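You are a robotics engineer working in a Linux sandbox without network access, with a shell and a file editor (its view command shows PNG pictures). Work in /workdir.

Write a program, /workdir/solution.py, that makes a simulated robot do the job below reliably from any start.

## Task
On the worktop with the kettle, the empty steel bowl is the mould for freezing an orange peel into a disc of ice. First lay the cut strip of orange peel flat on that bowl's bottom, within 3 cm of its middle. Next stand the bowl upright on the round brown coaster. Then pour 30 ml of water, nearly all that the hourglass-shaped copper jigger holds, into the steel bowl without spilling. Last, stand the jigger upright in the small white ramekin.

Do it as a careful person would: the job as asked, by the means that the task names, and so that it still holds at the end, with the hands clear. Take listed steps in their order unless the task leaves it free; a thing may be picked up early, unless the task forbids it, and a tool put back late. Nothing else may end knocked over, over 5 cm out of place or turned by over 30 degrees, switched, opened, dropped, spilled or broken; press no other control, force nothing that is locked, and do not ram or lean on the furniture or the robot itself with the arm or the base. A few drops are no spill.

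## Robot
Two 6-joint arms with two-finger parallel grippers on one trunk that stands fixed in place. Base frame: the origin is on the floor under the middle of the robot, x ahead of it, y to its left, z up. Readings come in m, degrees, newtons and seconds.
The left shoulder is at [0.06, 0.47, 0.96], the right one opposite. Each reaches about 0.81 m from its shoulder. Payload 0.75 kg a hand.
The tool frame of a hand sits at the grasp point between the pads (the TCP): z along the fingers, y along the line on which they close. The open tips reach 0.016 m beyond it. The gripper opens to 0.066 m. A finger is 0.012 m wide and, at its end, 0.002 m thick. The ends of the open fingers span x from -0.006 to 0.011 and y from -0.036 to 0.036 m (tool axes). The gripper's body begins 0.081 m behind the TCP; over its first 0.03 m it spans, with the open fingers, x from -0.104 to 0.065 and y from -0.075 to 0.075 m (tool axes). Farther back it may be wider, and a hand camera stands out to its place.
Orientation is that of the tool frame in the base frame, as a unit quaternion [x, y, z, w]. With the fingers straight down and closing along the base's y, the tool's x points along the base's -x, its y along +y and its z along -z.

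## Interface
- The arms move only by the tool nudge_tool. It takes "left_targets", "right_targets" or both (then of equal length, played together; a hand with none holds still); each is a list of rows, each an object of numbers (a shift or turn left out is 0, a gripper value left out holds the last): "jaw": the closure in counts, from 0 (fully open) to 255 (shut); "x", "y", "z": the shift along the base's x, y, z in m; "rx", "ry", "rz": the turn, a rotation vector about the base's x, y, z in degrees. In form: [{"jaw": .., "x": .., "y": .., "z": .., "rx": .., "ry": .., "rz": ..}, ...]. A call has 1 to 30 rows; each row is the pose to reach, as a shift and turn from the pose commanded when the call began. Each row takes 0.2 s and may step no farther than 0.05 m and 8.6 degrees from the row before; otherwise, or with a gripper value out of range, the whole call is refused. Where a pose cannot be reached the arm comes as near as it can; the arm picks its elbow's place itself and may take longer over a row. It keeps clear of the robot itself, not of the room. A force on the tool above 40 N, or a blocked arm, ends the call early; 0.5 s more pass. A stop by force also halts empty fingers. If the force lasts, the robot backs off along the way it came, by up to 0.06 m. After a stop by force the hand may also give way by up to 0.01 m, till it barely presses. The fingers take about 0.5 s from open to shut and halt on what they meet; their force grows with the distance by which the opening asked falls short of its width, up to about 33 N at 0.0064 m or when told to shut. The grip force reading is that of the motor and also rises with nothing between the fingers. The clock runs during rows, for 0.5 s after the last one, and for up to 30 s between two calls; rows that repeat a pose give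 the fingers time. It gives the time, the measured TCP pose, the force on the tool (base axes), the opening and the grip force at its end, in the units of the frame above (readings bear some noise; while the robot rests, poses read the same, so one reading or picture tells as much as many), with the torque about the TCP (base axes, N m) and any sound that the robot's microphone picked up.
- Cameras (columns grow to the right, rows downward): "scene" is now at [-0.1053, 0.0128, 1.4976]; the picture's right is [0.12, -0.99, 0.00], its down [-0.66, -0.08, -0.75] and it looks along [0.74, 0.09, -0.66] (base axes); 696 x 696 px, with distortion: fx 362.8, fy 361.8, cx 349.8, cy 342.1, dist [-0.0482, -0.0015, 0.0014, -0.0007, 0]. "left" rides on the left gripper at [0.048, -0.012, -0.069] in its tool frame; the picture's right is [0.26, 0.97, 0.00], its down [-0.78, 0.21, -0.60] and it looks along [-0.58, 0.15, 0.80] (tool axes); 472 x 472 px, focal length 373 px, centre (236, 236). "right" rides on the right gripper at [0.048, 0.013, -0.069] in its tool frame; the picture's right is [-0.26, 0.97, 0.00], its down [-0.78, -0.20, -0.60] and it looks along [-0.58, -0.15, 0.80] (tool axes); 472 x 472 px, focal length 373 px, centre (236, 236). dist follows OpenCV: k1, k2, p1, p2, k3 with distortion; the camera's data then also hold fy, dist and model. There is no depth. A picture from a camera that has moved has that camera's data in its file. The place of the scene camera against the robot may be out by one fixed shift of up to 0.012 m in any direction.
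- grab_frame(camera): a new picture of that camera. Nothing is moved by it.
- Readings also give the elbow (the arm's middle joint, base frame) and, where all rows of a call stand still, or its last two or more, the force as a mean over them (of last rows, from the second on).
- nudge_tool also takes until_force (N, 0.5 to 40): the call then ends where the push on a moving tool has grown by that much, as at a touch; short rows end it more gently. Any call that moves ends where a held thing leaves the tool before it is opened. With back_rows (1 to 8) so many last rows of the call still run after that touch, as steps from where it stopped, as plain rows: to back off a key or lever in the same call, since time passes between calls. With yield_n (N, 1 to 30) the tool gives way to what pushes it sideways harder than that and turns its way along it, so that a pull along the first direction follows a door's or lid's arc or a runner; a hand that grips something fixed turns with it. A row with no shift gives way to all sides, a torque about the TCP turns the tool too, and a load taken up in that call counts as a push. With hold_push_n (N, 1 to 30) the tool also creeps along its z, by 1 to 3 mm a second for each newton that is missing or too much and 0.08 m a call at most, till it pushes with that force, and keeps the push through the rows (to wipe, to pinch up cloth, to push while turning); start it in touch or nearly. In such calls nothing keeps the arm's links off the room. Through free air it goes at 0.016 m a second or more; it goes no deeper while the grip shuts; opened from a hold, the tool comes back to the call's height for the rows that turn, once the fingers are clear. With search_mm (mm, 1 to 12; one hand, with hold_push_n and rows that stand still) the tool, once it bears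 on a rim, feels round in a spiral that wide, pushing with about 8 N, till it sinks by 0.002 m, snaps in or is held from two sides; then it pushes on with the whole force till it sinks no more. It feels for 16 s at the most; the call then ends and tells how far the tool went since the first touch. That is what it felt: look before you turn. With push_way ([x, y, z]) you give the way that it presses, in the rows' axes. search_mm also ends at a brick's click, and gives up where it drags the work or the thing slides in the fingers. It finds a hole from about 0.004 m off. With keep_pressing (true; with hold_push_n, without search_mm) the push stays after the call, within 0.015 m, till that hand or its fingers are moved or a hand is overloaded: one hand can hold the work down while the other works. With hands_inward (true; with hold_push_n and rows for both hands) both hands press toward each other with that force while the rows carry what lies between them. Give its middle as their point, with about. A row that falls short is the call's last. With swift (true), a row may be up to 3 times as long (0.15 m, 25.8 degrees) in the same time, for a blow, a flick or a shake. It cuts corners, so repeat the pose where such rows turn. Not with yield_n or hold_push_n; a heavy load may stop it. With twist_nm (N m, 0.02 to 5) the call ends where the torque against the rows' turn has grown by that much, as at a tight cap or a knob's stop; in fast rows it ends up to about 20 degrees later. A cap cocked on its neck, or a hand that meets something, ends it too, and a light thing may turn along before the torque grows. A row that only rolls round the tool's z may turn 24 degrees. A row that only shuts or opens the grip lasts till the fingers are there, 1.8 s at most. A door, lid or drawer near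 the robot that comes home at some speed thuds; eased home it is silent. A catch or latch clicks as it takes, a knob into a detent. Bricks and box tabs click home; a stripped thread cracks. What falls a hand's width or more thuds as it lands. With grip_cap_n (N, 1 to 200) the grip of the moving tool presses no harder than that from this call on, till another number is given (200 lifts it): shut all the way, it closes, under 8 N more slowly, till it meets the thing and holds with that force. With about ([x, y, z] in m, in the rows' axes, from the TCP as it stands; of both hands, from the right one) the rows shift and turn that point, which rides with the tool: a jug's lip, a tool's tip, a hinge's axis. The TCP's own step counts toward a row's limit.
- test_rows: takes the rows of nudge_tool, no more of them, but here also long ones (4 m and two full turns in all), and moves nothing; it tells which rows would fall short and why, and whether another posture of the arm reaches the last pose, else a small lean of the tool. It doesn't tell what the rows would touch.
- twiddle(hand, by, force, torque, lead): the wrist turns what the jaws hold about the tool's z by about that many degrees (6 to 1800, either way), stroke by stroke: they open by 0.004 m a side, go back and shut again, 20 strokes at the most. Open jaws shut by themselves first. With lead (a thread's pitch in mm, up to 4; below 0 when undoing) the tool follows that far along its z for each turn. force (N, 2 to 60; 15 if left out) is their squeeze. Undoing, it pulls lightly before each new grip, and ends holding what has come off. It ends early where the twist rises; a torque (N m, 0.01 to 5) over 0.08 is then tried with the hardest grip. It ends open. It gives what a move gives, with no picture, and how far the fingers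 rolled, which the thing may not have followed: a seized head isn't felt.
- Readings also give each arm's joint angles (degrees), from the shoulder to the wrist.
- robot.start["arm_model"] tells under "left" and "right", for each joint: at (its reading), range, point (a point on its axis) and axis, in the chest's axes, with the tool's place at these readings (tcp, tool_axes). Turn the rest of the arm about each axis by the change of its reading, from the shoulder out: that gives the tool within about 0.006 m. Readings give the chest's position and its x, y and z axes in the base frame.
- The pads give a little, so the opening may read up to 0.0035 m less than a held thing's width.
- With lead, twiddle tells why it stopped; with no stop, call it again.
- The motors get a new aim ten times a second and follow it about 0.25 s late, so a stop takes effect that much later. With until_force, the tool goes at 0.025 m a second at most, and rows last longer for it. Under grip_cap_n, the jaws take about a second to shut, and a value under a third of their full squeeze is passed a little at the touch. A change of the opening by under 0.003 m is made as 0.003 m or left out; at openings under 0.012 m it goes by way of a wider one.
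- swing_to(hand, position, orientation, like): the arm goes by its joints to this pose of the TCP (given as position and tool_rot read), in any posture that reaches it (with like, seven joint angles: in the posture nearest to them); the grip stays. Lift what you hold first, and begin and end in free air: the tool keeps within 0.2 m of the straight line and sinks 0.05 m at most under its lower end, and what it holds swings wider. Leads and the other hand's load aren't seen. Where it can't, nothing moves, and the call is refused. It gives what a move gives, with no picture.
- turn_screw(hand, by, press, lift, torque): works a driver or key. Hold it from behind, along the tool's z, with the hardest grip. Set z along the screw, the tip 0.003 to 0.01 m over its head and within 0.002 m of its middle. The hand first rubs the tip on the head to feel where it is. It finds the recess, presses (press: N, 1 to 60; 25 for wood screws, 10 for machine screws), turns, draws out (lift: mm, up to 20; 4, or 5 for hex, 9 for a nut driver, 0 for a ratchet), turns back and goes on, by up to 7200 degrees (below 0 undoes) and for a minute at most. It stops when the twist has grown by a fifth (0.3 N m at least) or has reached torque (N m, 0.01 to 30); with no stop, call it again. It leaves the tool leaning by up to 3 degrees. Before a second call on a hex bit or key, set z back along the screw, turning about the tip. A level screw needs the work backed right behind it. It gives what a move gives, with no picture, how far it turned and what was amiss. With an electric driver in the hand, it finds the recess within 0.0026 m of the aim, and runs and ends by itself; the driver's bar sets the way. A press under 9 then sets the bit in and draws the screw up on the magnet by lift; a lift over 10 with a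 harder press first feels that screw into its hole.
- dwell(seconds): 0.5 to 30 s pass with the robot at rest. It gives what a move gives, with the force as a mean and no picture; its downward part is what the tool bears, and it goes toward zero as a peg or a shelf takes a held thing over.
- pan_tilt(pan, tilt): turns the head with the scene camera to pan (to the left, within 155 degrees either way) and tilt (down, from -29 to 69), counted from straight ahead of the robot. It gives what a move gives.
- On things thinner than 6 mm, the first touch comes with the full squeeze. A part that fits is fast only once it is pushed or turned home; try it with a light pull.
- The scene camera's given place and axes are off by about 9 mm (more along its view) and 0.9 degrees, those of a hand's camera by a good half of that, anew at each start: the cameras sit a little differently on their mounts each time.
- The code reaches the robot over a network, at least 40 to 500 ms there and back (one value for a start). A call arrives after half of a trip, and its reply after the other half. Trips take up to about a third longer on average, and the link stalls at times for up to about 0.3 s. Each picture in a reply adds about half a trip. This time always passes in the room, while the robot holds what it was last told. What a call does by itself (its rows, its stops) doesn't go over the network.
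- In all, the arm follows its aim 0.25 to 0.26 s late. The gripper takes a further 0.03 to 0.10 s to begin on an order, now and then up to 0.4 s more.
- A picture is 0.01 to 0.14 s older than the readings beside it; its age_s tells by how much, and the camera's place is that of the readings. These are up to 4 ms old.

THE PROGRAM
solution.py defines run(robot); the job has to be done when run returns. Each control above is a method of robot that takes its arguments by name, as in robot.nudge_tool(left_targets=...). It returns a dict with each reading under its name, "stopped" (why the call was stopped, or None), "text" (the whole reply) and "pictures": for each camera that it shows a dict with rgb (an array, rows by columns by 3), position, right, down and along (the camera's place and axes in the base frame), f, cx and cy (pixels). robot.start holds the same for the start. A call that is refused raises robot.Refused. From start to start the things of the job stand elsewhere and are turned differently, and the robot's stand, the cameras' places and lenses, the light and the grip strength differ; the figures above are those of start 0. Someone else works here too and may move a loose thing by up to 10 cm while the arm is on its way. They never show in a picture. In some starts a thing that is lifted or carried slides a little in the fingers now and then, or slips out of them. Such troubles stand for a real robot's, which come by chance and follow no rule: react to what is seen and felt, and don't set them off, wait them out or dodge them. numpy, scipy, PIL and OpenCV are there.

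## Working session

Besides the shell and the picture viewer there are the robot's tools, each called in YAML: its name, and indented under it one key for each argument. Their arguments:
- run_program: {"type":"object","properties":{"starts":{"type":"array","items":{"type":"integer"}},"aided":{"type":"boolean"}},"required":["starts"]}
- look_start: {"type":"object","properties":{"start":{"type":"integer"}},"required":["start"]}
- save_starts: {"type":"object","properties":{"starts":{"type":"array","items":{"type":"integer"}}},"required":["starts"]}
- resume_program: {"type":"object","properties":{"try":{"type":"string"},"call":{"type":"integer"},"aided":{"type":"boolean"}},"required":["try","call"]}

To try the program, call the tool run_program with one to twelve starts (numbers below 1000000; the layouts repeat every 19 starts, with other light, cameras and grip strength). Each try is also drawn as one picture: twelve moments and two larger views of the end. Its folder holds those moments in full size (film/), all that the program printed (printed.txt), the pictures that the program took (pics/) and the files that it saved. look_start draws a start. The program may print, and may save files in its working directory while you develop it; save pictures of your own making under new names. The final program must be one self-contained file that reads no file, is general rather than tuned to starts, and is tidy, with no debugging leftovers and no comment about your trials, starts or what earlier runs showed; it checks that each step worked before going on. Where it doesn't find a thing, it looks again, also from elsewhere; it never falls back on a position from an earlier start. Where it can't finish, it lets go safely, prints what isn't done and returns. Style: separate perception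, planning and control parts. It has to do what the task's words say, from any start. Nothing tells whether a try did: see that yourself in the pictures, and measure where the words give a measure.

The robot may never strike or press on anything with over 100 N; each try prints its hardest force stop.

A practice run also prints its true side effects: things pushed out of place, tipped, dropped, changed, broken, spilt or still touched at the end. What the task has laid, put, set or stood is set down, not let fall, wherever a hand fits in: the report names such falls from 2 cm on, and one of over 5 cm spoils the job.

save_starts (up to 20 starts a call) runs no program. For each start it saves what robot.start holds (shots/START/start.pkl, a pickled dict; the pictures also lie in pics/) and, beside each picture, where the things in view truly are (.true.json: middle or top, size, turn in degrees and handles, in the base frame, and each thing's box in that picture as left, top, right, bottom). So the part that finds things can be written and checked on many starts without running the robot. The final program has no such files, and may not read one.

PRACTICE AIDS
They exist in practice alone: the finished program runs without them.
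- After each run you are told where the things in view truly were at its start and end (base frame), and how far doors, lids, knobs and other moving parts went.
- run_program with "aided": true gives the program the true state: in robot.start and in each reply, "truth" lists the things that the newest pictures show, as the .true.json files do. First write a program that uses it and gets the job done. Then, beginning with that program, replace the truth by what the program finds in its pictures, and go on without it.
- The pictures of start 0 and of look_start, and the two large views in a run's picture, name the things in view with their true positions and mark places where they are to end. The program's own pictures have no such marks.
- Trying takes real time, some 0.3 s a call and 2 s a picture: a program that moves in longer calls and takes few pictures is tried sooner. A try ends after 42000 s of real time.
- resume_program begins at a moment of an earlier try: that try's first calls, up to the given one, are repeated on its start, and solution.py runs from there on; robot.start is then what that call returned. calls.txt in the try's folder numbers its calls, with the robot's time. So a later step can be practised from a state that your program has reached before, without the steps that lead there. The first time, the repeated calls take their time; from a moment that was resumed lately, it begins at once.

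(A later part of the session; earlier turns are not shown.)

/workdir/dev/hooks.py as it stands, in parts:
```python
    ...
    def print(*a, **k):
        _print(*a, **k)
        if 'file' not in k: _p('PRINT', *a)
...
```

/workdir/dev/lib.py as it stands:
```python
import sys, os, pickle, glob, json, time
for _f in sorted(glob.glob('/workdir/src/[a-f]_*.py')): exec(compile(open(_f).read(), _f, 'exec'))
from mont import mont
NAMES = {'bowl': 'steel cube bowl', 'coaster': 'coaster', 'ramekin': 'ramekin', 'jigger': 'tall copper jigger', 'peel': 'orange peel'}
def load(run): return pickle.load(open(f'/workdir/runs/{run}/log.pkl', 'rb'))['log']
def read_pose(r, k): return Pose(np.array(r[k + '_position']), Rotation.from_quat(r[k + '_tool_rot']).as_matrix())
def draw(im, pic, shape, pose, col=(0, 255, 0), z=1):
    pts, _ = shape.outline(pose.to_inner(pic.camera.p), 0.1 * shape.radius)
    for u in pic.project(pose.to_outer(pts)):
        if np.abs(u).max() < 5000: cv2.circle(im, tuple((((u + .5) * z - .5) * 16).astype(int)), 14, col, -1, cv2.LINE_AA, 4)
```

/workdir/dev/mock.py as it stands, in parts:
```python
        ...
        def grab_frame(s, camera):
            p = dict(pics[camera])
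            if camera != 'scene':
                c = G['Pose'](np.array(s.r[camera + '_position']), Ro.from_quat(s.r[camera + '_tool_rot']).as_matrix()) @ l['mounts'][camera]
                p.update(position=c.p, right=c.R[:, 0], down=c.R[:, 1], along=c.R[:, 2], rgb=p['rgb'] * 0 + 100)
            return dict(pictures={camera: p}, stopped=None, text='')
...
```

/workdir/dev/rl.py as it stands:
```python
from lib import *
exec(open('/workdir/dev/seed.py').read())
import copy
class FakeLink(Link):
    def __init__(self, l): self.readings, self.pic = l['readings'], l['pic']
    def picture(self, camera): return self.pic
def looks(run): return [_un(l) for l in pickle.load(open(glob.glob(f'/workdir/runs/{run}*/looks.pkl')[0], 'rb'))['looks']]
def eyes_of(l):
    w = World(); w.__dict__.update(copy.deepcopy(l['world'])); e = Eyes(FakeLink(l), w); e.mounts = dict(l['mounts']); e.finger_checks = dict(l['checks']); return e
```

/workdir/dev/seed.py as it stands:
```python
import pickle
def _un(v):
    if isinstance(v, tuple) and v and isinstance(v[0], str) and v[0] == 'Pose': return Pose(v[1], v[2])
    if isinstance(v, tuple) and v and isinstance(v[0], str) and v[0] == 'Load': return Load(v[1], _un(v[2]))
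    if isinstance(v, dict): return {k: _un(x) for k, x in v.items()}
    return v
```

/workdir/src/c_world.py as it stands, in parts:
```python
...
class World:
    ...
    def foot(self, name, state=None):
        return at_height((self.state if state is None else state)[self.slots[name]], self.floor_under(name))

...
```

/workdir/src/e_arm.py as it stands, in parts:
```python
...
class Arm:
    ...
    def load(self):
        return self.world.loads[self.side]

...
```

```bash
cd /workdir; ls -d runs/04*| wc -l; for d in runs/041_*; do echo $d $(head -1 $d/printed.txt) $(grep -h snap $d/dev.txt | awk '{t=$2+0; if (NR>1) printf "%.0f/%d  ", $4-p, t-q; p=$4; q=t}'); done
cat > dev/v11.py <<'EOF'
import sys, pickle, glob, cv2, numpy as np
tiles=[]; idx=int(sys.argv[1]); cols=int(sys.argv[2])
fs=sum([glob.glob('/workdir/runs/%s'%r) for r in sys.argv[3:]],[])
fs=[(open(f+'/printed.txt').readline()[8:-1].replace("'",'').replace(' ',''),f) for f in fs if glob.glob(f+'/shots.pkl')]
for v,f in sorted(fs):
    S=pickle.load(open(f+'/shots.pkl','rb')); t,im=S[idx]
    im=np.ascontiguousarray(im[20:260,100:380,::-1]); im=cv2.resize(im,None,fx=1.7,fy=1.7,interpolation=cv2.INTER_CUBIC)
    im = np.clip(im * (175 / np.percentile(im, 80)), 0, 255).astype(np.uint8)
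    cv2.putText(im,'%s %s'%(f.split('start')[1],v),(3,16),0,0.55,(255,0,0),2); tiles.append(im)
while len(tiles)%cols: tiles.append(tiles[0]*0)
for k in range(0,len(tiles),12):
    T=tiles[k:k+12]; cv2.imwrite('/workdir/pics/v%s.png'%('' if k==0 else k//12), np.vstack([np.hstack(T[i:i+cols]) for i in range(0,len(T),cols)]))
EOF
python3 dev/v11.py -1 4 '040*' '041*'
```

```text
24
runs/041_start259 variant {'peel': None} 36/4 232/8 101/3
runs/041_start278 variant {'secs': 1.4, 'hold': 3} 67/4 457/4 274/3
runs/041_start297 variant {'s': -0.057} 91/4 739/9 282/2
runs/041_start316 variant {'s': -0.06, 'secs': 1.4, 'hold': 3} 85/4 413/5 306/2
runs/041_start335 variant {'s': 0.03} 61/4 726/7 195/3
runs/041_start354 variant {} 121/6 713/8 283/2
runs/041_start373 variant {'peel': None} 35/5 240/7 94/3
runs/041_start430 variant {'secs': 1.4, 'hold': 3} 75/5 469/4 221/3
runs/041_start449 variant {'s': -0.057} 109/5 710/8 289/2
runs/041_start468 variant {'s': -0.06, 'secs': 1.4, 'hold': 3} 61/4 455/4 206/2
runs/041_start487 variant {'s': 0.03} 92/5 714/7 200/3
runs/041_start506 variant {} 84/5 758/7 341/2
```

View /workdir/pics/v.png

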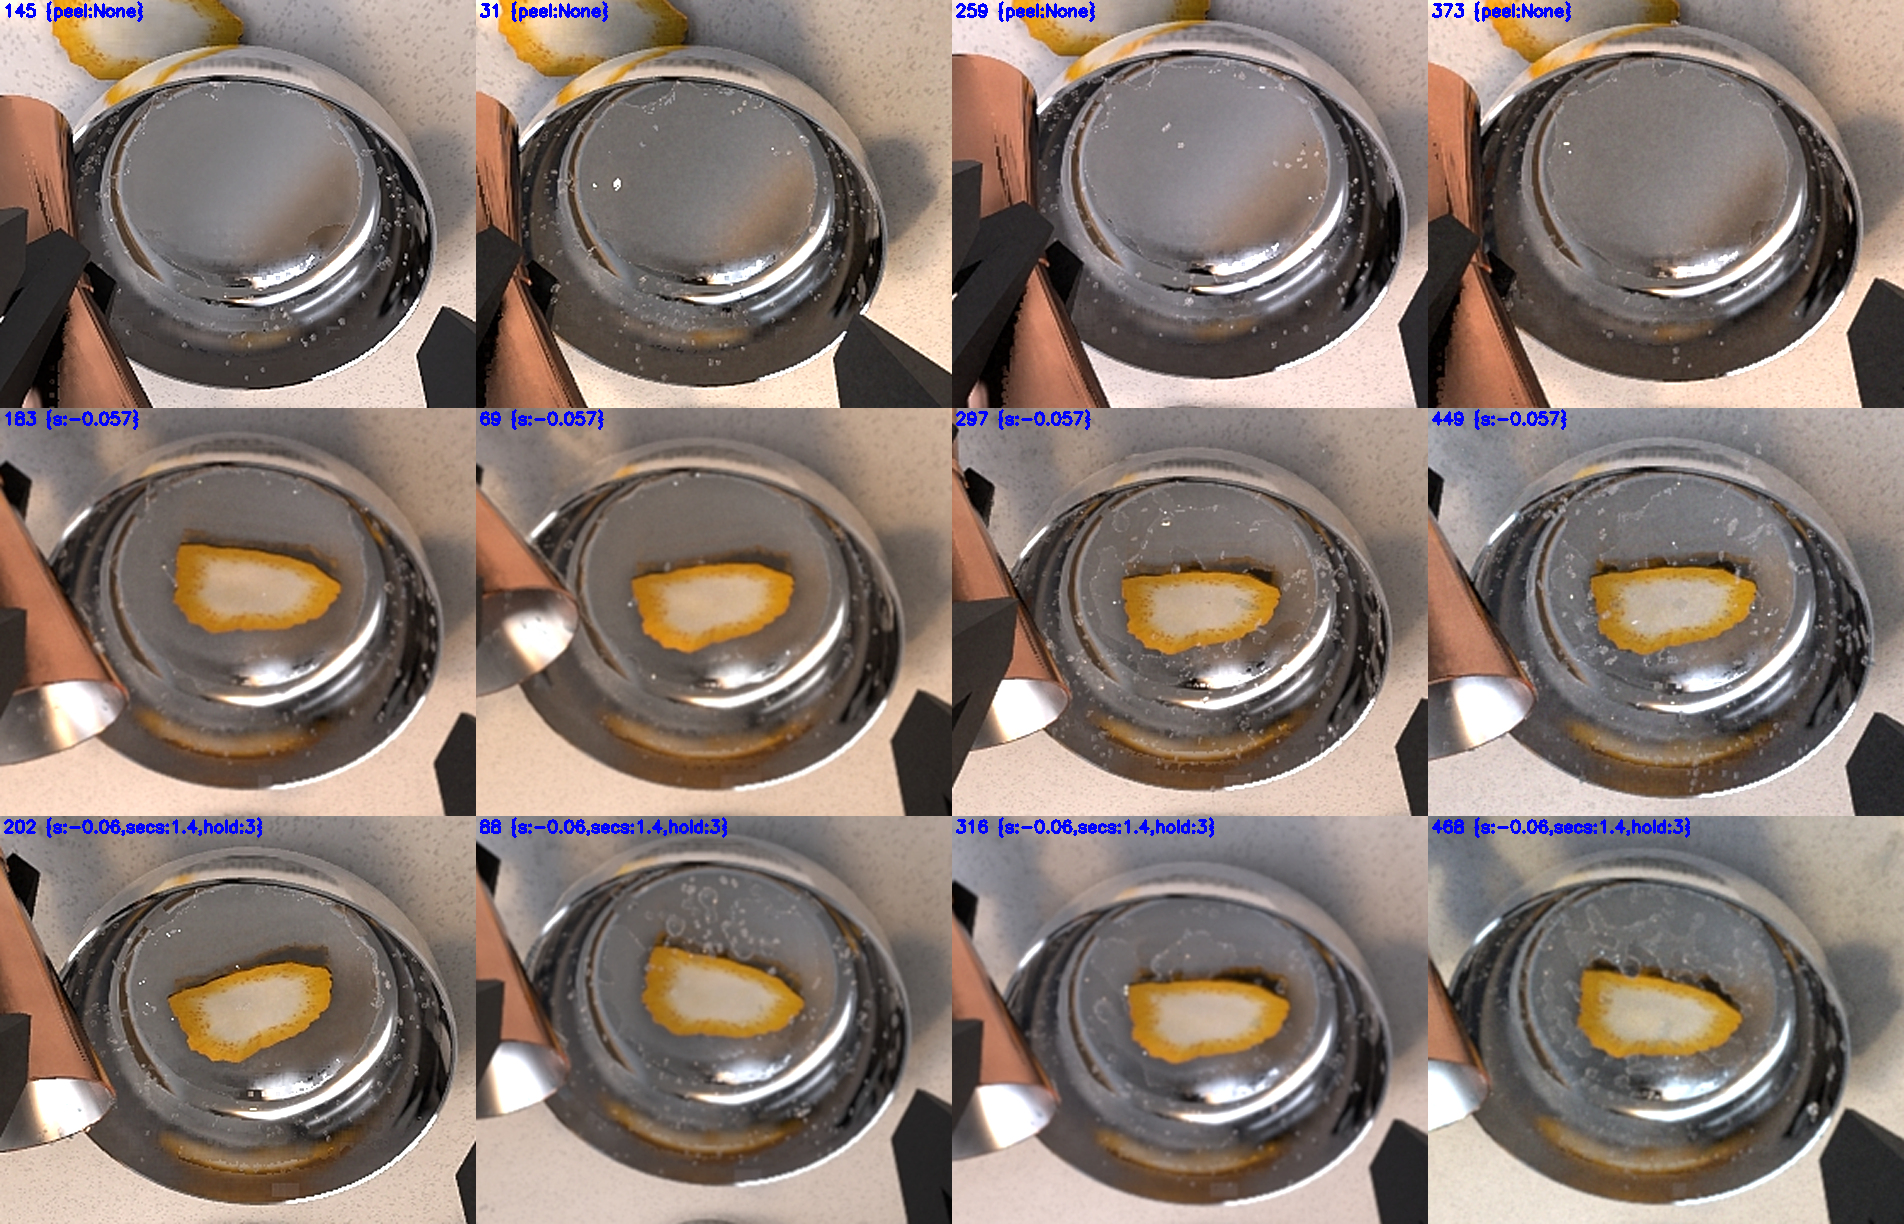

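View /workdir/pics/v1.png

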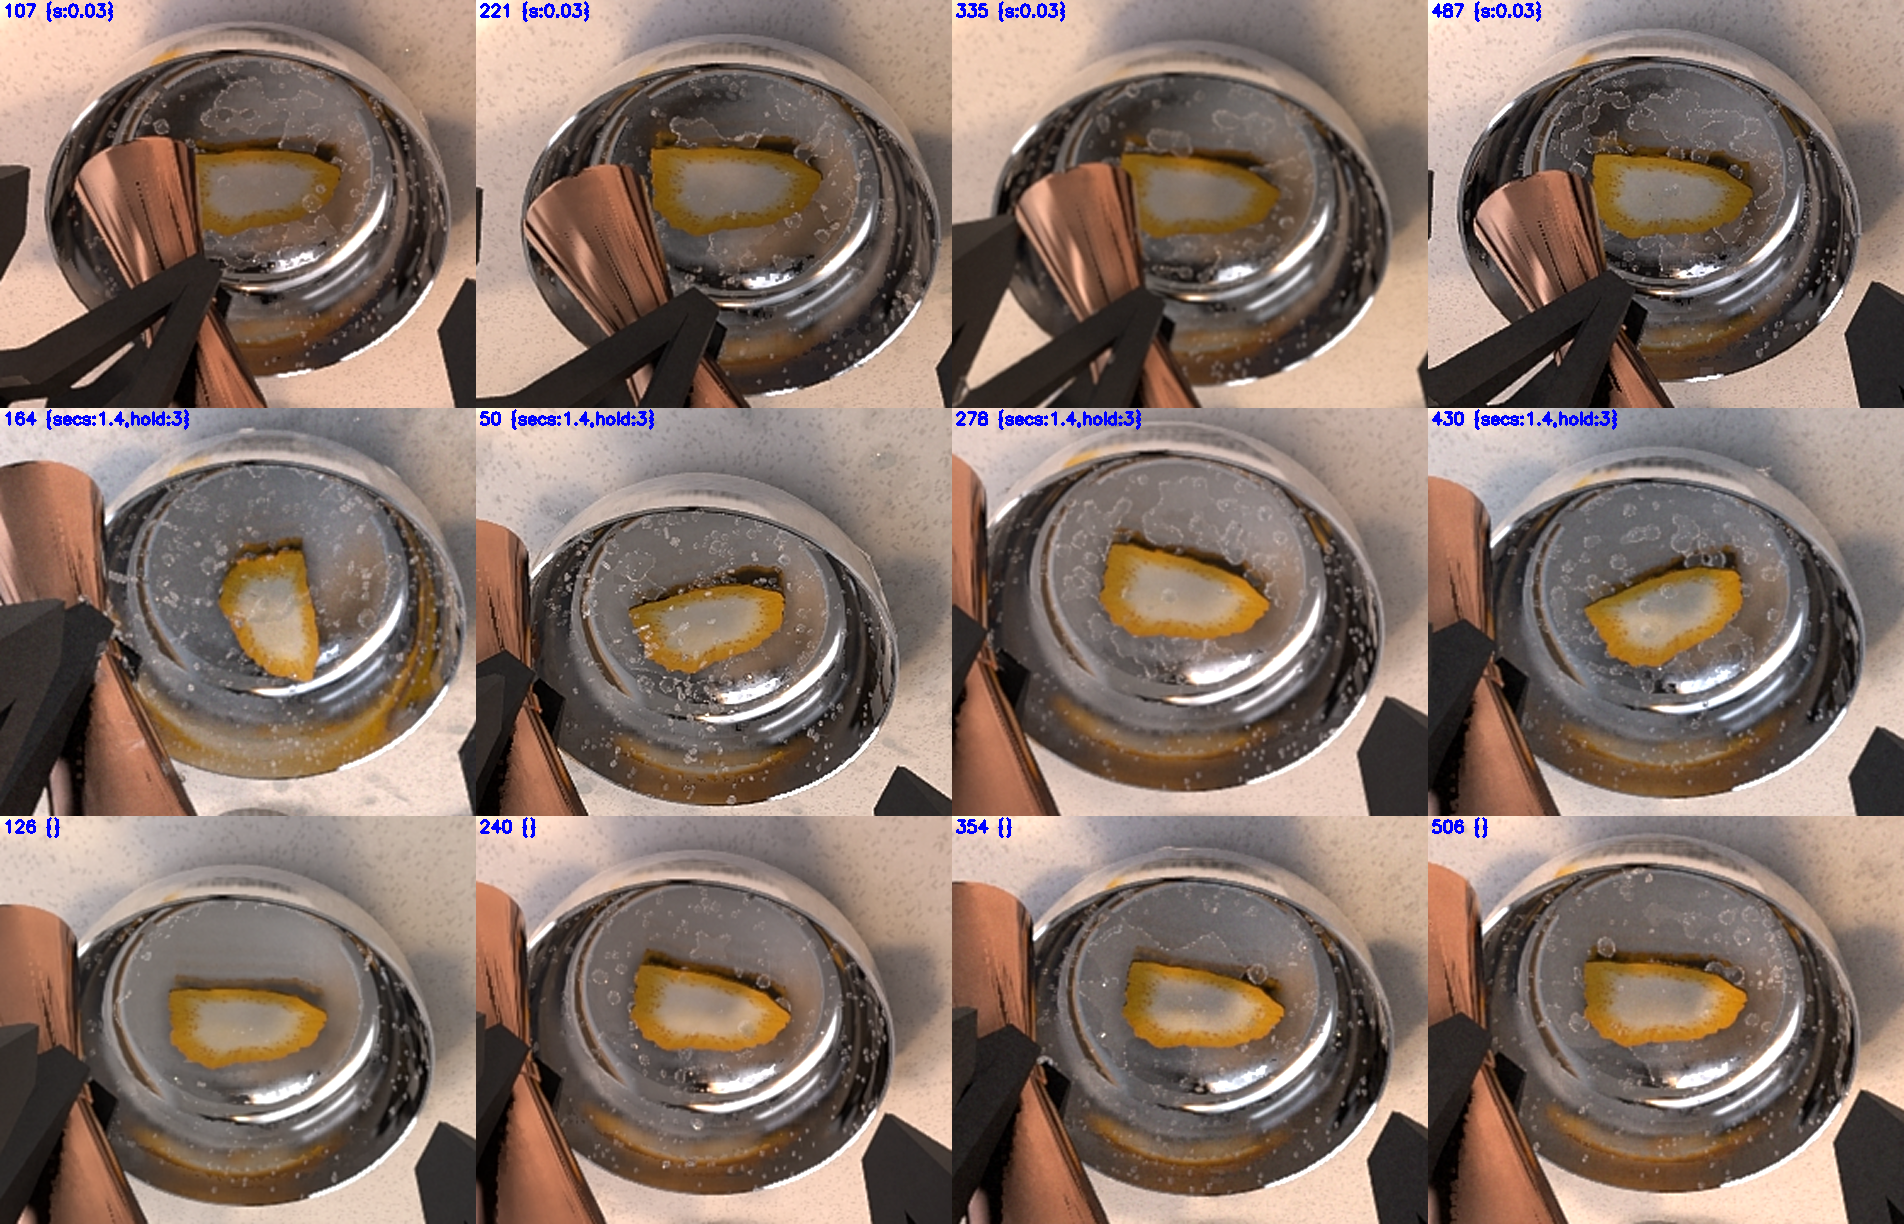

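```bash
cd /workdir; python3 dev/v11.py -2 4 '040*' '041*'; for s in 183 69 297 449 202 164 126 240; do echo $s; grep -h snap runs/04[01]_start$s/dev.txt | sed -n '2p;4p' | sed "s/.*'centre'/c/; s/'box.*}//" ; done
```

```text
183
c: [0.454, 0.094, 0.924], 'corners': [[0.485, 0.097, 0.925], [0.477, 0.117, 0.928], [0.423, 0.096, 0.926], [0.443, 0.069, 0.927]], 'top_z': 0.929} [0.454, 0.087, 0.944] 31
c: [0.454, 0.094, 0.924], 'corners': [[0.485, 0.098, 0.925], [0.477, 0.117, 0.928], [0.423, 0.095, 0.926], [0.443, 0.069, 0.927]], 'top_z': 0.929} [0.454, 0.087, 0.944] 38
69
c: [0.455, 0.088, 0.924], 'corners': [[0.483, 0.101, 0.925], [0.47, 0.117, 0.928], [0.424, 0.081, 0.926], [0.451, 0.061, 0.927]], 'top_z': 0.929} [0.454, 0.087, 0.944] 37
c: [0.455, 0.088, 0.924], 'corners': [[0.483, 0.101, 0.925], [0.47, 0.117, 0.928], [0.424, 0.081, 0.926], [0.452, 0.061, 0.927]], 'top_z': 0.929} [0.454, 0.087, 0.944] 43
297
c: [0.452, 0.086, 0.924], 'corners': [[0.481, 0.096, 0.925], [0.469, 0.114, 0.928], [0.421, 0.081, 0.926], [0.446, 0.06, 0.927]], 'top_z': 0.929} [0.452, 0.087, 0.944] 28
c: [0.452, 0.086, 0.924], 'corners': [[0.481, 0.096, 0.925], [0.47, 0.114, 0.928], [0.42, 0.082, 0.926], [0.446, 0.06, 0.927]], 'top_z': 0.929} [0.452, 0.087, 0.944] 35
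449
c: [0.453, 0.086, 0.924], 'corners': [[0.482, 0.096, 0.925], [0.471, 0.114, 0.928], [0.422, 0.082, 0.926], [0.447, 0.06, 0.927]], 'top_z': 0.929} [0.453, 0.085, 0.944] 28
c: [0.453, 0.086, 0.924], 'corners': [[0.482, 0.097, 0.925], [0.47, 0.114, 0.928], [0.422, 0.081, 0.926], [0.448, 0.059, 0.927]], 'top_z': 0.929} [0.453, 0.085, 0.944] 37
202
c: [0.454, 0.089, 0.924], 'corners': [[0.479, 0.106, 0.925], [0.463, 0.12, 0.928], [0.425, 0.075, 0.926], [0.456, 0.062, 0.927]], 'top_z': 0.929} [0.456, 0.087, 0.944] 29
c: [0.454, 0.089, 0.924], 'corners': [[0.479, 0.106, 0.925], [0.463, 0.12, 0.928], [0.425, 0.076, 0.926], [0.456, 0.062, 0.927]], 'top_z': 0.929} [0.456, 0.087, 0.944] 36
164
c: [0.461, 0.079, 0.924], 'corners': [[0.491, 0.066, 0.928], [0.452, 0.11, 0.926], [0.434, 0.082, 0.927], [0.475, 0.052, 0.925]], 'top_z': 0.929} [0.45, 0.088, 0.944] 28
c: [0.461, 0.08, 0.924], 'corners': [[0.491, 0.066, 0.928], [0.452, 0.11, 0.926], [0.434, 0.082, 0.927], [0.475, 0.052, 0.925]], 'top_z': 0.929} [0.45, 0.088, 0.944] 35
126
c: [0.451, 0.086, 0.924], 'corners': [[0.48, 0.093, 0.925], [0.471, 0.112, 0.928], [0.419, 0.084, 0.926], [0.442, 0.06, 0.927]], 'top_z': 0.929} [0.449, 0.086, 0.944] 29
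c: [0.451, 0.086, 0.924], 'corners': [[0.48, 0.093, 0.925], [0.47, 0.112, 0.928], [0.419, 0.084, 0.926], [0.442, 0.06, 0.927]], 'top_z': 0.929} [0.449, 0.086, 0.944] 35
240
c: [0.45, 0.088, 0.924], 'corners': [[0.48, 0.089, 0.925], [0.475, 0.11, 0.928], [0.418, 0.093, 0.926], [0.436, 0.065, 0.927]], 'top_z': 0.929} [0.449, 0.088, 0.944] 29
c: [0.45, 0.088, 0.924], 'corners': [[0.48, 0.089, 0.925], [0.475, 0.11, 0.928], [0.418, 0.093, 0.926], [0.436, 0.065, 0.927]], 'top_z': 0.929} [0.449, 0.088, 0.944] 36
```

View /workdir/pics/v.png

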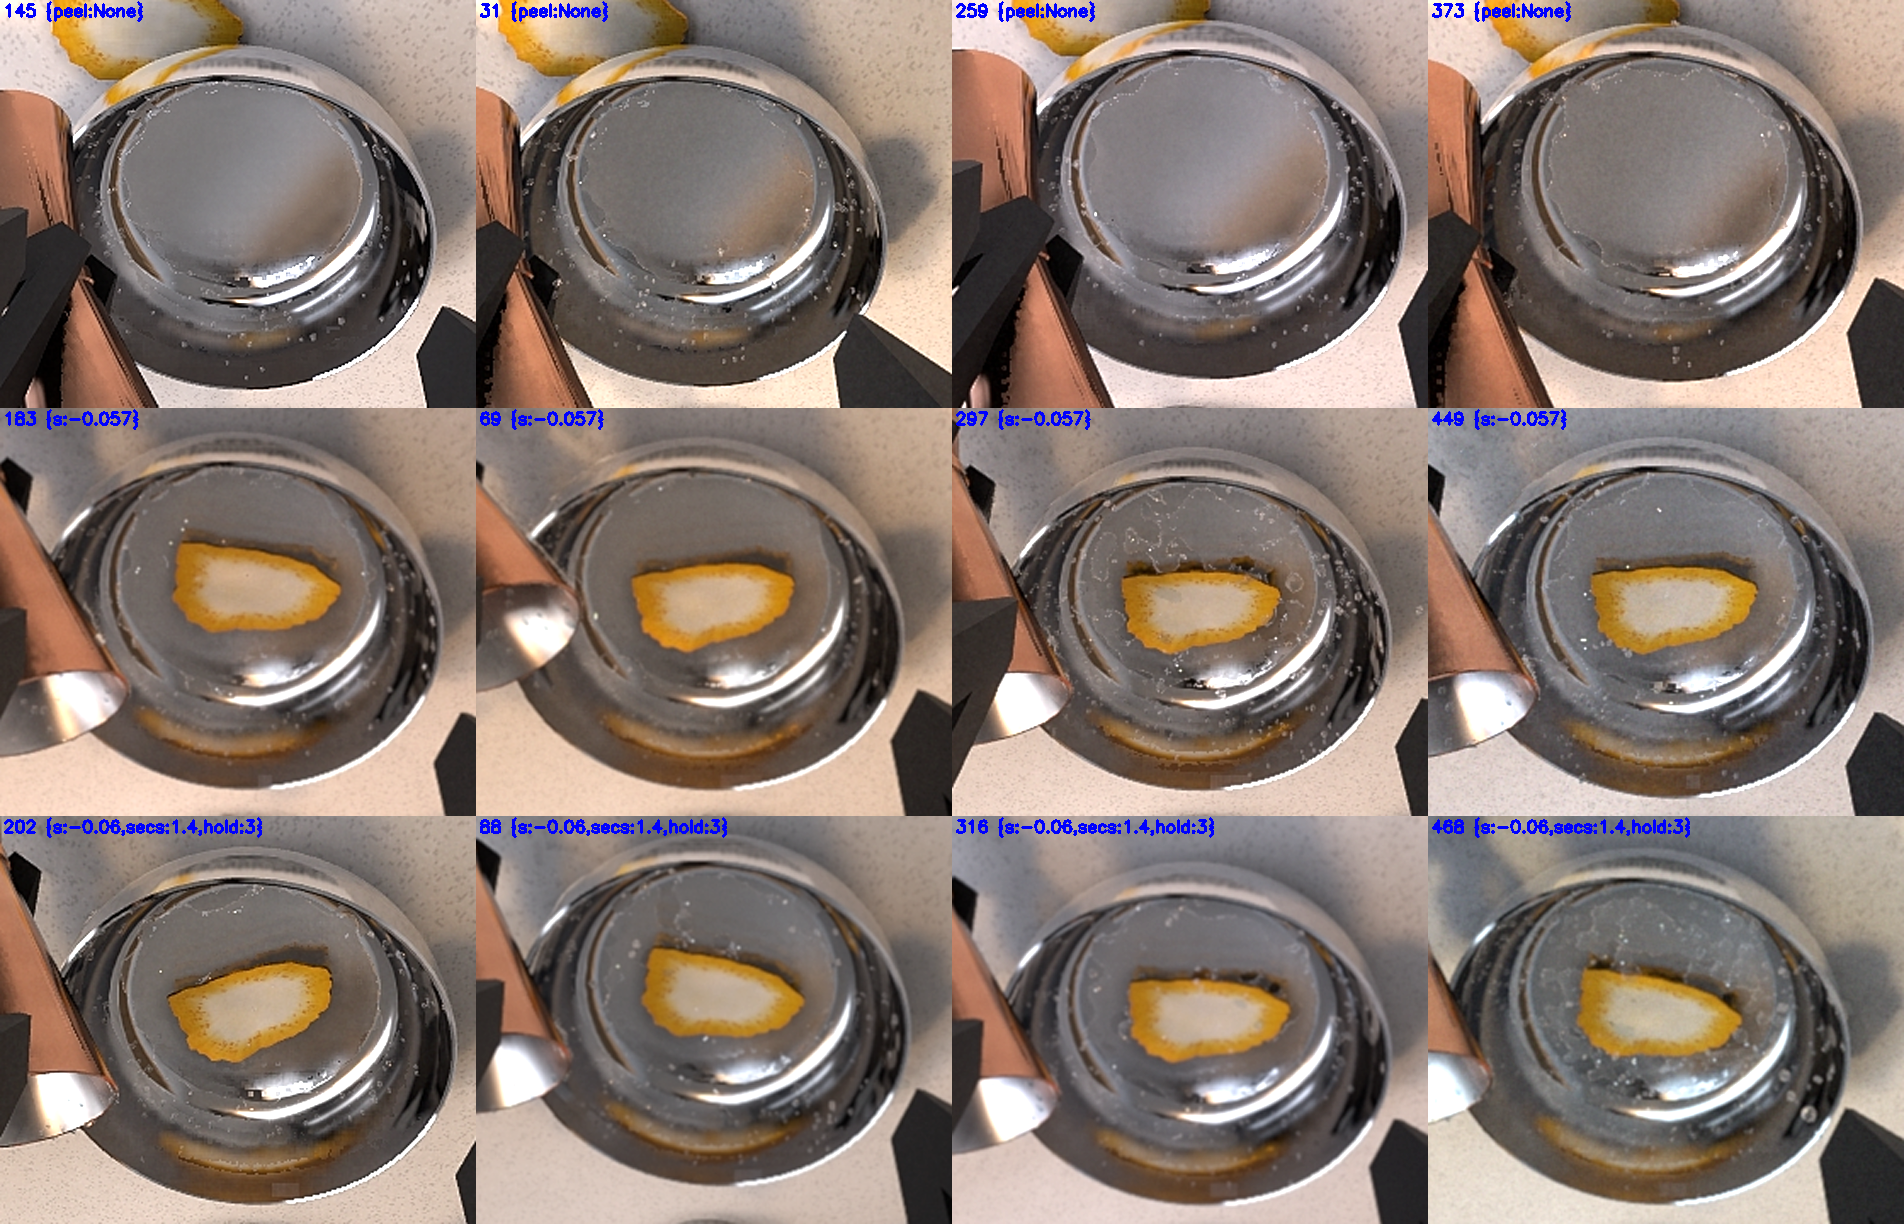

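```bash
cd /workdir/dev; cat > t16.py <<'EOF'
from rl import *
from rl import _un
W={'038_start403':1,'038_start409':1,'036_start386':1,'036_start390':1,'036_start391':1,'036_start395':1,'036_start398':1,'035_start0':1,'035_start4':1,'036_start397':1,
'038_start400':0,'038_start401':0,'038_start402':0,'038_start404':0,'038_start405':0,'038_start406':0,'038_start407':0,'038_start410':0,'038_start411':0,'036_start383':0,'036_start392':0,'035_start13':0,'035_start16':0}
for r,wh in W.items():
    L=[_un(l) for l in pickle.load(open('/workdir/runs/%s/looks.pkl'%r,'rb'))['looks']]
    l=[l for l in L if l['wanted']==('ramekin',) and l['camera']=='scene'][0]; w=eyes_of(l).world; T=l['truth']
    if T: b,c,p=(np.array(T[NAMES[n]]['centre']) for n in ('bowl','coaster','peel'))
    else: b,c,p=(w.foot(n) for n in ('bowl','coaster','peel'))
    print(r,wh,'T' if T else 'e','bowl',b[:2].round(3),'b-c',((b-c)[:2]*1000).round(),'p-b',((p-b)[:2]*1000).round(),'axis',w.peel_axis)
EOF
python3 t16.py; tail -5 ../runs/040_start183/calls.txt | cut -c1-150
```

```text
038_start403 1 e bowl [0.476 0.004] b-c [ 4. -1.] p-b [-2. 15.] axis 10.0
038_start409 1 e bowl [0.484 0.093] b-c [ 1. -1.] p-b [ 2. -0.] axis 64.0
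036_start386 1 T bowl [0.549 0.071] b-c [5. 3.] p-b [ 6. -3.] axis 86.0
036_start390 1 T bowl [0.484 0.098] b-c [-2.  1.] p-b [-2.  4.] axis 10.0
036_start391 1 T bowl [0.534 0.07 ] b-c [-10.   3.] p-b [ 0. -1.] axis 58.0
036_start395 1 T bowl [0.515 0.045] b-c [-8.  7.] p-b [-11.  10.] axis 8.0
036_start398 1 T bowl [0.461 0.067] b-c [-2.  0.] p-b [-3.  1.] axis 24.0
035_start0 1 T bowl [0.52  0.093] b-c [-5.  0.] p-b [  5. -13.] axis 48.0
035_start4 1 T bowl [0.462 0.016] b-c [-8.  6.] p-b [0. 5.] axis 68.0
036_start397 1 T bowl [ 0.457 -0.012] b-c [-4.  0.] p-b [-2.  1.] axis 22.0
038_start400 0 e bowl [0.548 0.177] b-c [ 5. -0.] p-b [ 3. -0.] axis 32.0
038_start401 0 e bowl [ 0.454 -0.021] b-c [-11.   2.] p-b [-3. -4.] axis 76.0
038_start402 0 e bowl [0.515 0.093] b-c [ 2. -0.] p-b [ 2. 11.] axis 24.0
038_start404 0 e bowl [ 0.341 -0.007] b-c [7. 0.] p-b [-1. 14.] axis 0.0
038_start405 0 e bowl [0.535 0.075] b-c [-12.   7.] p-b [  9. -10.] axis -12.0
038_start406 0 e bowl [ 0.463 -0.002] b-c [-1. -1.] p-b [-1. 14.] axis 28.0
038_start407 0 e bowl [0.517 0.039] b-c [10. -1.] p-b [ 1. 11.] axis 34.0
038_start410 0 e bowl [0.549 0.069] b-c [4. 2.] p-b [-1. -1.] axis 78.0
038_start411 0 e bowl [0.463 0.083] b-c [9. 1.] p-b [0. 2.] axis 36.0
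036_start383 0 T bowl [0.501 0.084] b-c [-6. -1.] p-b [-4. -3.] axis 28.0
036_start392 0 T bowl [0.45  0.087] b-c [ 0. -1.] p-b [0. 3.] axis 28.0
035_start13 0 T bowl [0.43  0.005] b-c [2. 0.] p-b [2. 1.] axis -70.0
035_start16 0 T bowl [0.347 0.029] b-c [-2.  0.] p-b [ 2. -4.] axis 8.0
142 191.6 s nudge_tool
143 192.5 s nudge_tool
144 192.7 s grab_frame
145 195.1 s dwell
146 195.3 s grab_frame
```

```bash
cd /workdir; tail -8 runs/041_start449/calls.txt | cut -c1-100; cat > solution.py <<'EOF'
import pickle, time
def run(robot):
    shots = []; t0 = robot.start['time']; w0 = time.time()
    for k in range(40):
        r = robot.grab_frame(camera='left'); shots.append((r['time'] - t0, r['pictures']['left']['rgb']))
        if r['time'] - t0 > 3.5: break
    print([round(s[0], 2) for s in shots], time.time() - w0)
    pickle.dump(shots, open('shots.pkl', 'wb'))
EOF
```

```text
141 182.8 s nudge_tool
142 183.9 s nudge_tool
143 184.0 s grab_frame
144 190.8 s nudge_tool
145 191.6 s nudge_tool
146 191.7 s grab_frame
147 194.0 s dwell
148 194.1 s grab_frame
```

resume_program:
  try: "041_start449"
  call: 145
  aided: true

```text
start 449: the program crashed; ended at 192 s after 1 calls; force stops 0; side effects: jigger is still touched; picture: runs/042_start449/film.png
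truly, at the start (base frame, m): orange peel middle [0.38, 0.13, 0.914]; steel cube bowl middle [0.509, 0.331, 0.938], turned 123.0 degrees; coaster middle [0.45, 0.088, 0.913], turned 53.0 degrees; tall copper jigger middle [0.367, -0.17, 0.971], turned -31.0 degrees; ramekin middle [0.573, -0.107, 0.933], turned 0.0 degrees; kettle switch middle [0.549, -0.453, 0.948], turned to 0.0 degrees (shut 0.0, open 14.0); kettle lid middle [0.623, -0.371, 1.125], turned to -0.0 degrees (shut 0.0, open 82.0); kettle middle [0.632, -0.398, 1.024], turned -70.0 degrees; kettle base middle [0.621, -0.368, 0.921], turned -70.0 degrees
truly, at the end (base frame, m): orange peel middle [0.453, 0.086, 0.924]; steel cube bowl middle [0.453, 0.085, 0.944], turned 94.0 degrees; tall copper jigger middle [0.347, 0.119, 1.017], turned -7.0 degrees; ramekin middle [0.573, -0.107, 0.933], turned 0.0 degrees; top sink run drawer middle [0.524, 0.155, 0.787], slid to 0.0 (shut 0.0, open 0.475); orange middle [0.711, 0.003, 0.953]; second sink run drawer middle [0.524, 0.155, 0.641], slid to 0.0 (shut 0.0, open 0.475); white fruit bowl middle [0.757, -0.015, 0.934], turned -90.0 degrees
truly, parts that move: kettle switch turns from 0 (shut) to 14 (open) degrees: 0 at the start, 0 to 0 on the way, 0 at the end; kettle lid turns from 0 (shut) to 82 (open) degrees: -0 at the start, -0 to -0 on the way, -0 at the end; top sink run drawer slides from 0 (shut) to 475 (open) mm: 0 at the start, 0 to 0 on the way, 0 at the end; second sink run drawer slides from 0 (shut) to 475 (open) mm: 0 at the start, 0 to 0 on the way, 0 at the end
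Traceback (most recent call last):
  File "solution.py", line 5, in run
    r = robot.grab_frame(camera='left'); shots.append((r['time'] - t0, r['pictures']['left']['rgb']))
                                                       ~^^^^^^^^
KeyError: 'time'
```

```bash
cd /workdir; ls -d runs/042*; cat > dev/v12.py <<'EOF'
import sys, pickle, glob, cv2, numpy as np
S=pickle.load(open(glob.glob('/workdir/runs/%s/shots.pkl'%sys.argv[1])[0],'rb')); a,b,c=map(int,sys.argv[2].split(':')); tiles=[]
box=eval(sys.argv[3]) if len(sys.argv)>3 else (45,225,135,355)
for t,im in S[a:b:c]:
    im=np.ascontiguousarray(im[box[0]:box[1],box[2]:box[3],::-1]); z=384/im.shape[1]; im=cv2.resize(im,None,fx=z,fy=z,interpolation=cv2.INTER_CUBIC)
    im = np.clip(im * (165 / np.percentile(im, 70)), 0, 255).astype(np.uint8)
    cv2.putText(im,'%.2f'%t,(3,16),0,0.55,(255,0,0),2); tiles.append(im)
while len(tiles)%5: tiles.append(tiles[0]*0)
cv2.imwrite('/workdir/pics/v.png', np.vstack([np.hstack(tiles[i:i+5]) for i in range(0,len(tiles),5)]))
EOF
python3 dev/v12.py '042*' 0:40:2
```

```text
runs/042_start449Traceback (most recent call last):
  File "/workdir/dev/v12.py", line 2, in <module>
    S=pickle.load(open(glob.glob('/workdir/runs/%s/shots.pkl'%sys.argv[1])[0],'rb')); a,b,c=map(int,sys.argv[2].split(':')); tiles=[]
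                       ~~~~~~~~~~~~~~~~~~~~~~~~~~~~~~~~~~~~~~~~~~~~~~~~~~~^^^
IndexError: list index out of range
```

View /workdir/pics/v.png

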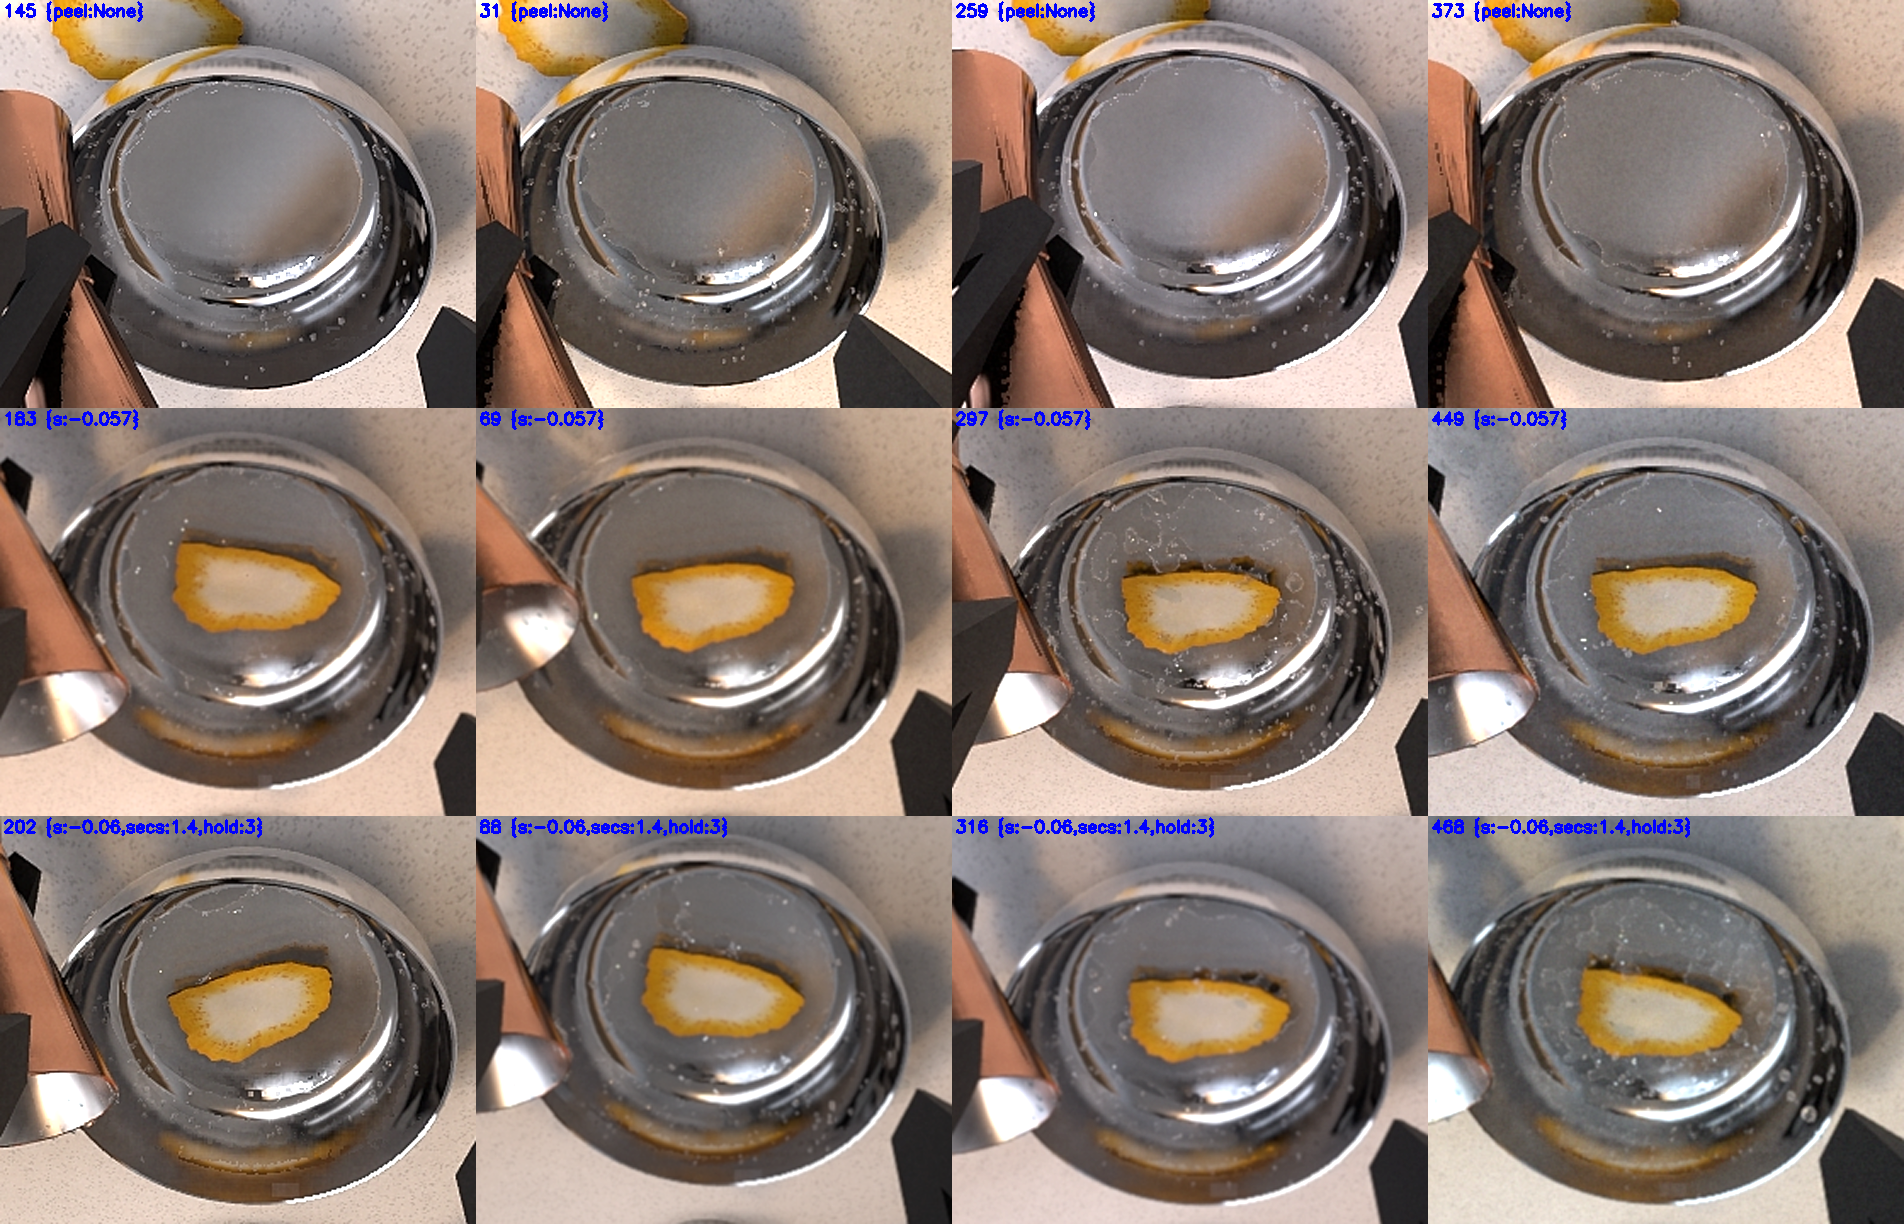

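```bash
cd /workdir; cat > solution.py <<'EOF'
import pickle, time
def run(robot):
    shots = []; w0 = time.time()
    for k in range(30):
        r = robot.grab_frame(camera='left'); shots.append((k * 0.1, r['pictures']['left']['rgb']))
        pickle.dump(shots, open('shots.pkl', 'wb'))
    print(time.time() - w0)
EOF
```

```text
(no output)
```

resume_program:
  try: "041_start449"
  call: 145
  aided: true

```text
start 449: the program ran to its end; ended at 199 s after 30 calls; force stops 0; side effects: jigger is still touched; picture: runs/043_start449/film.png
truly, at the start (base frame, m): orange peel middle [0.38, 0.13, 0.914]; steel cube bowl middle [0.509, 0.331, 0.938], turned 123.0 degrees; coaster middle [0.45, 0.088, 0.913], turned 53.0 degrees; tall copper jigger middle [0.367, -0.17, 0.971], turned -31.0 degrees; ramekin middle [0.573, -0.107, 0.933], turned 0.0 degrees; kettle switch middle [0.549, -0.453, 0.948], turned to 0.0 degrees (shut 0.0, open 14.0); kettle lid middle [0.623, -0.371, 1.125], turned to -0.0 degrees (shut 0.0, open 82.0); kettle middle [0.632, -0.398, 1.024], turned -70.0 degrees; kettle base middle [0.621, -0.368, 0.921], turned -70.0 degrees
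truly, at the end (base frame, m): orange peel middle [0.453, 0.086, 0.924]; steel cube bowl middle [0.453, 0.085, 0.944], turned 94.0 degrees; tall copper jigger middle [0.346, 0.119, 1.018], turned -6.0 degrees; ramekin middle [0.573, -0.107, 0.933], turned 0.0 degrees; top sink run drawer middle [0.524, 0.155, 0.787], slid to 0.0 (shut 0.0, open 0.475); orange middle [0.711, 0.003, 0.953]; second sink run drawer middle [0.524, 0.155, 0.641], slid to 0.0 (shut 0.0, open 0.475); white fruit bowl middle [0.757, -0.015, 0.934], turned -90.0 degrees
truly, parts that move: kettle switch turns from 0 (shut) to 14 (open) degrees: 0 at the start, 0 to 0 on the way, 0 at the end; kettle lid turns from 0 (shut) to 82 (open) degrees: -0 at the start, -0 to -0 on the way, -0 at the end; top sink run drawer slides from 0 (shut) to 475 (open) mm: 0 at the start, 0 to 0 on the way, 0 at the end; second sink run drawer slides from 0 (shut) to 475 (open) mm: 0 at the start, 0 to 0 on the way, 0 at the end
742.1901047229767
```

```bash
cd /workdir; tail -3 runs/043*/calls.txt; python3 dev/v12.py '043*' 0:30:2
```

```text
173 198.0 s grab_frame
174 198.2 s grab_frame
175 198.4 s grab_frame
```

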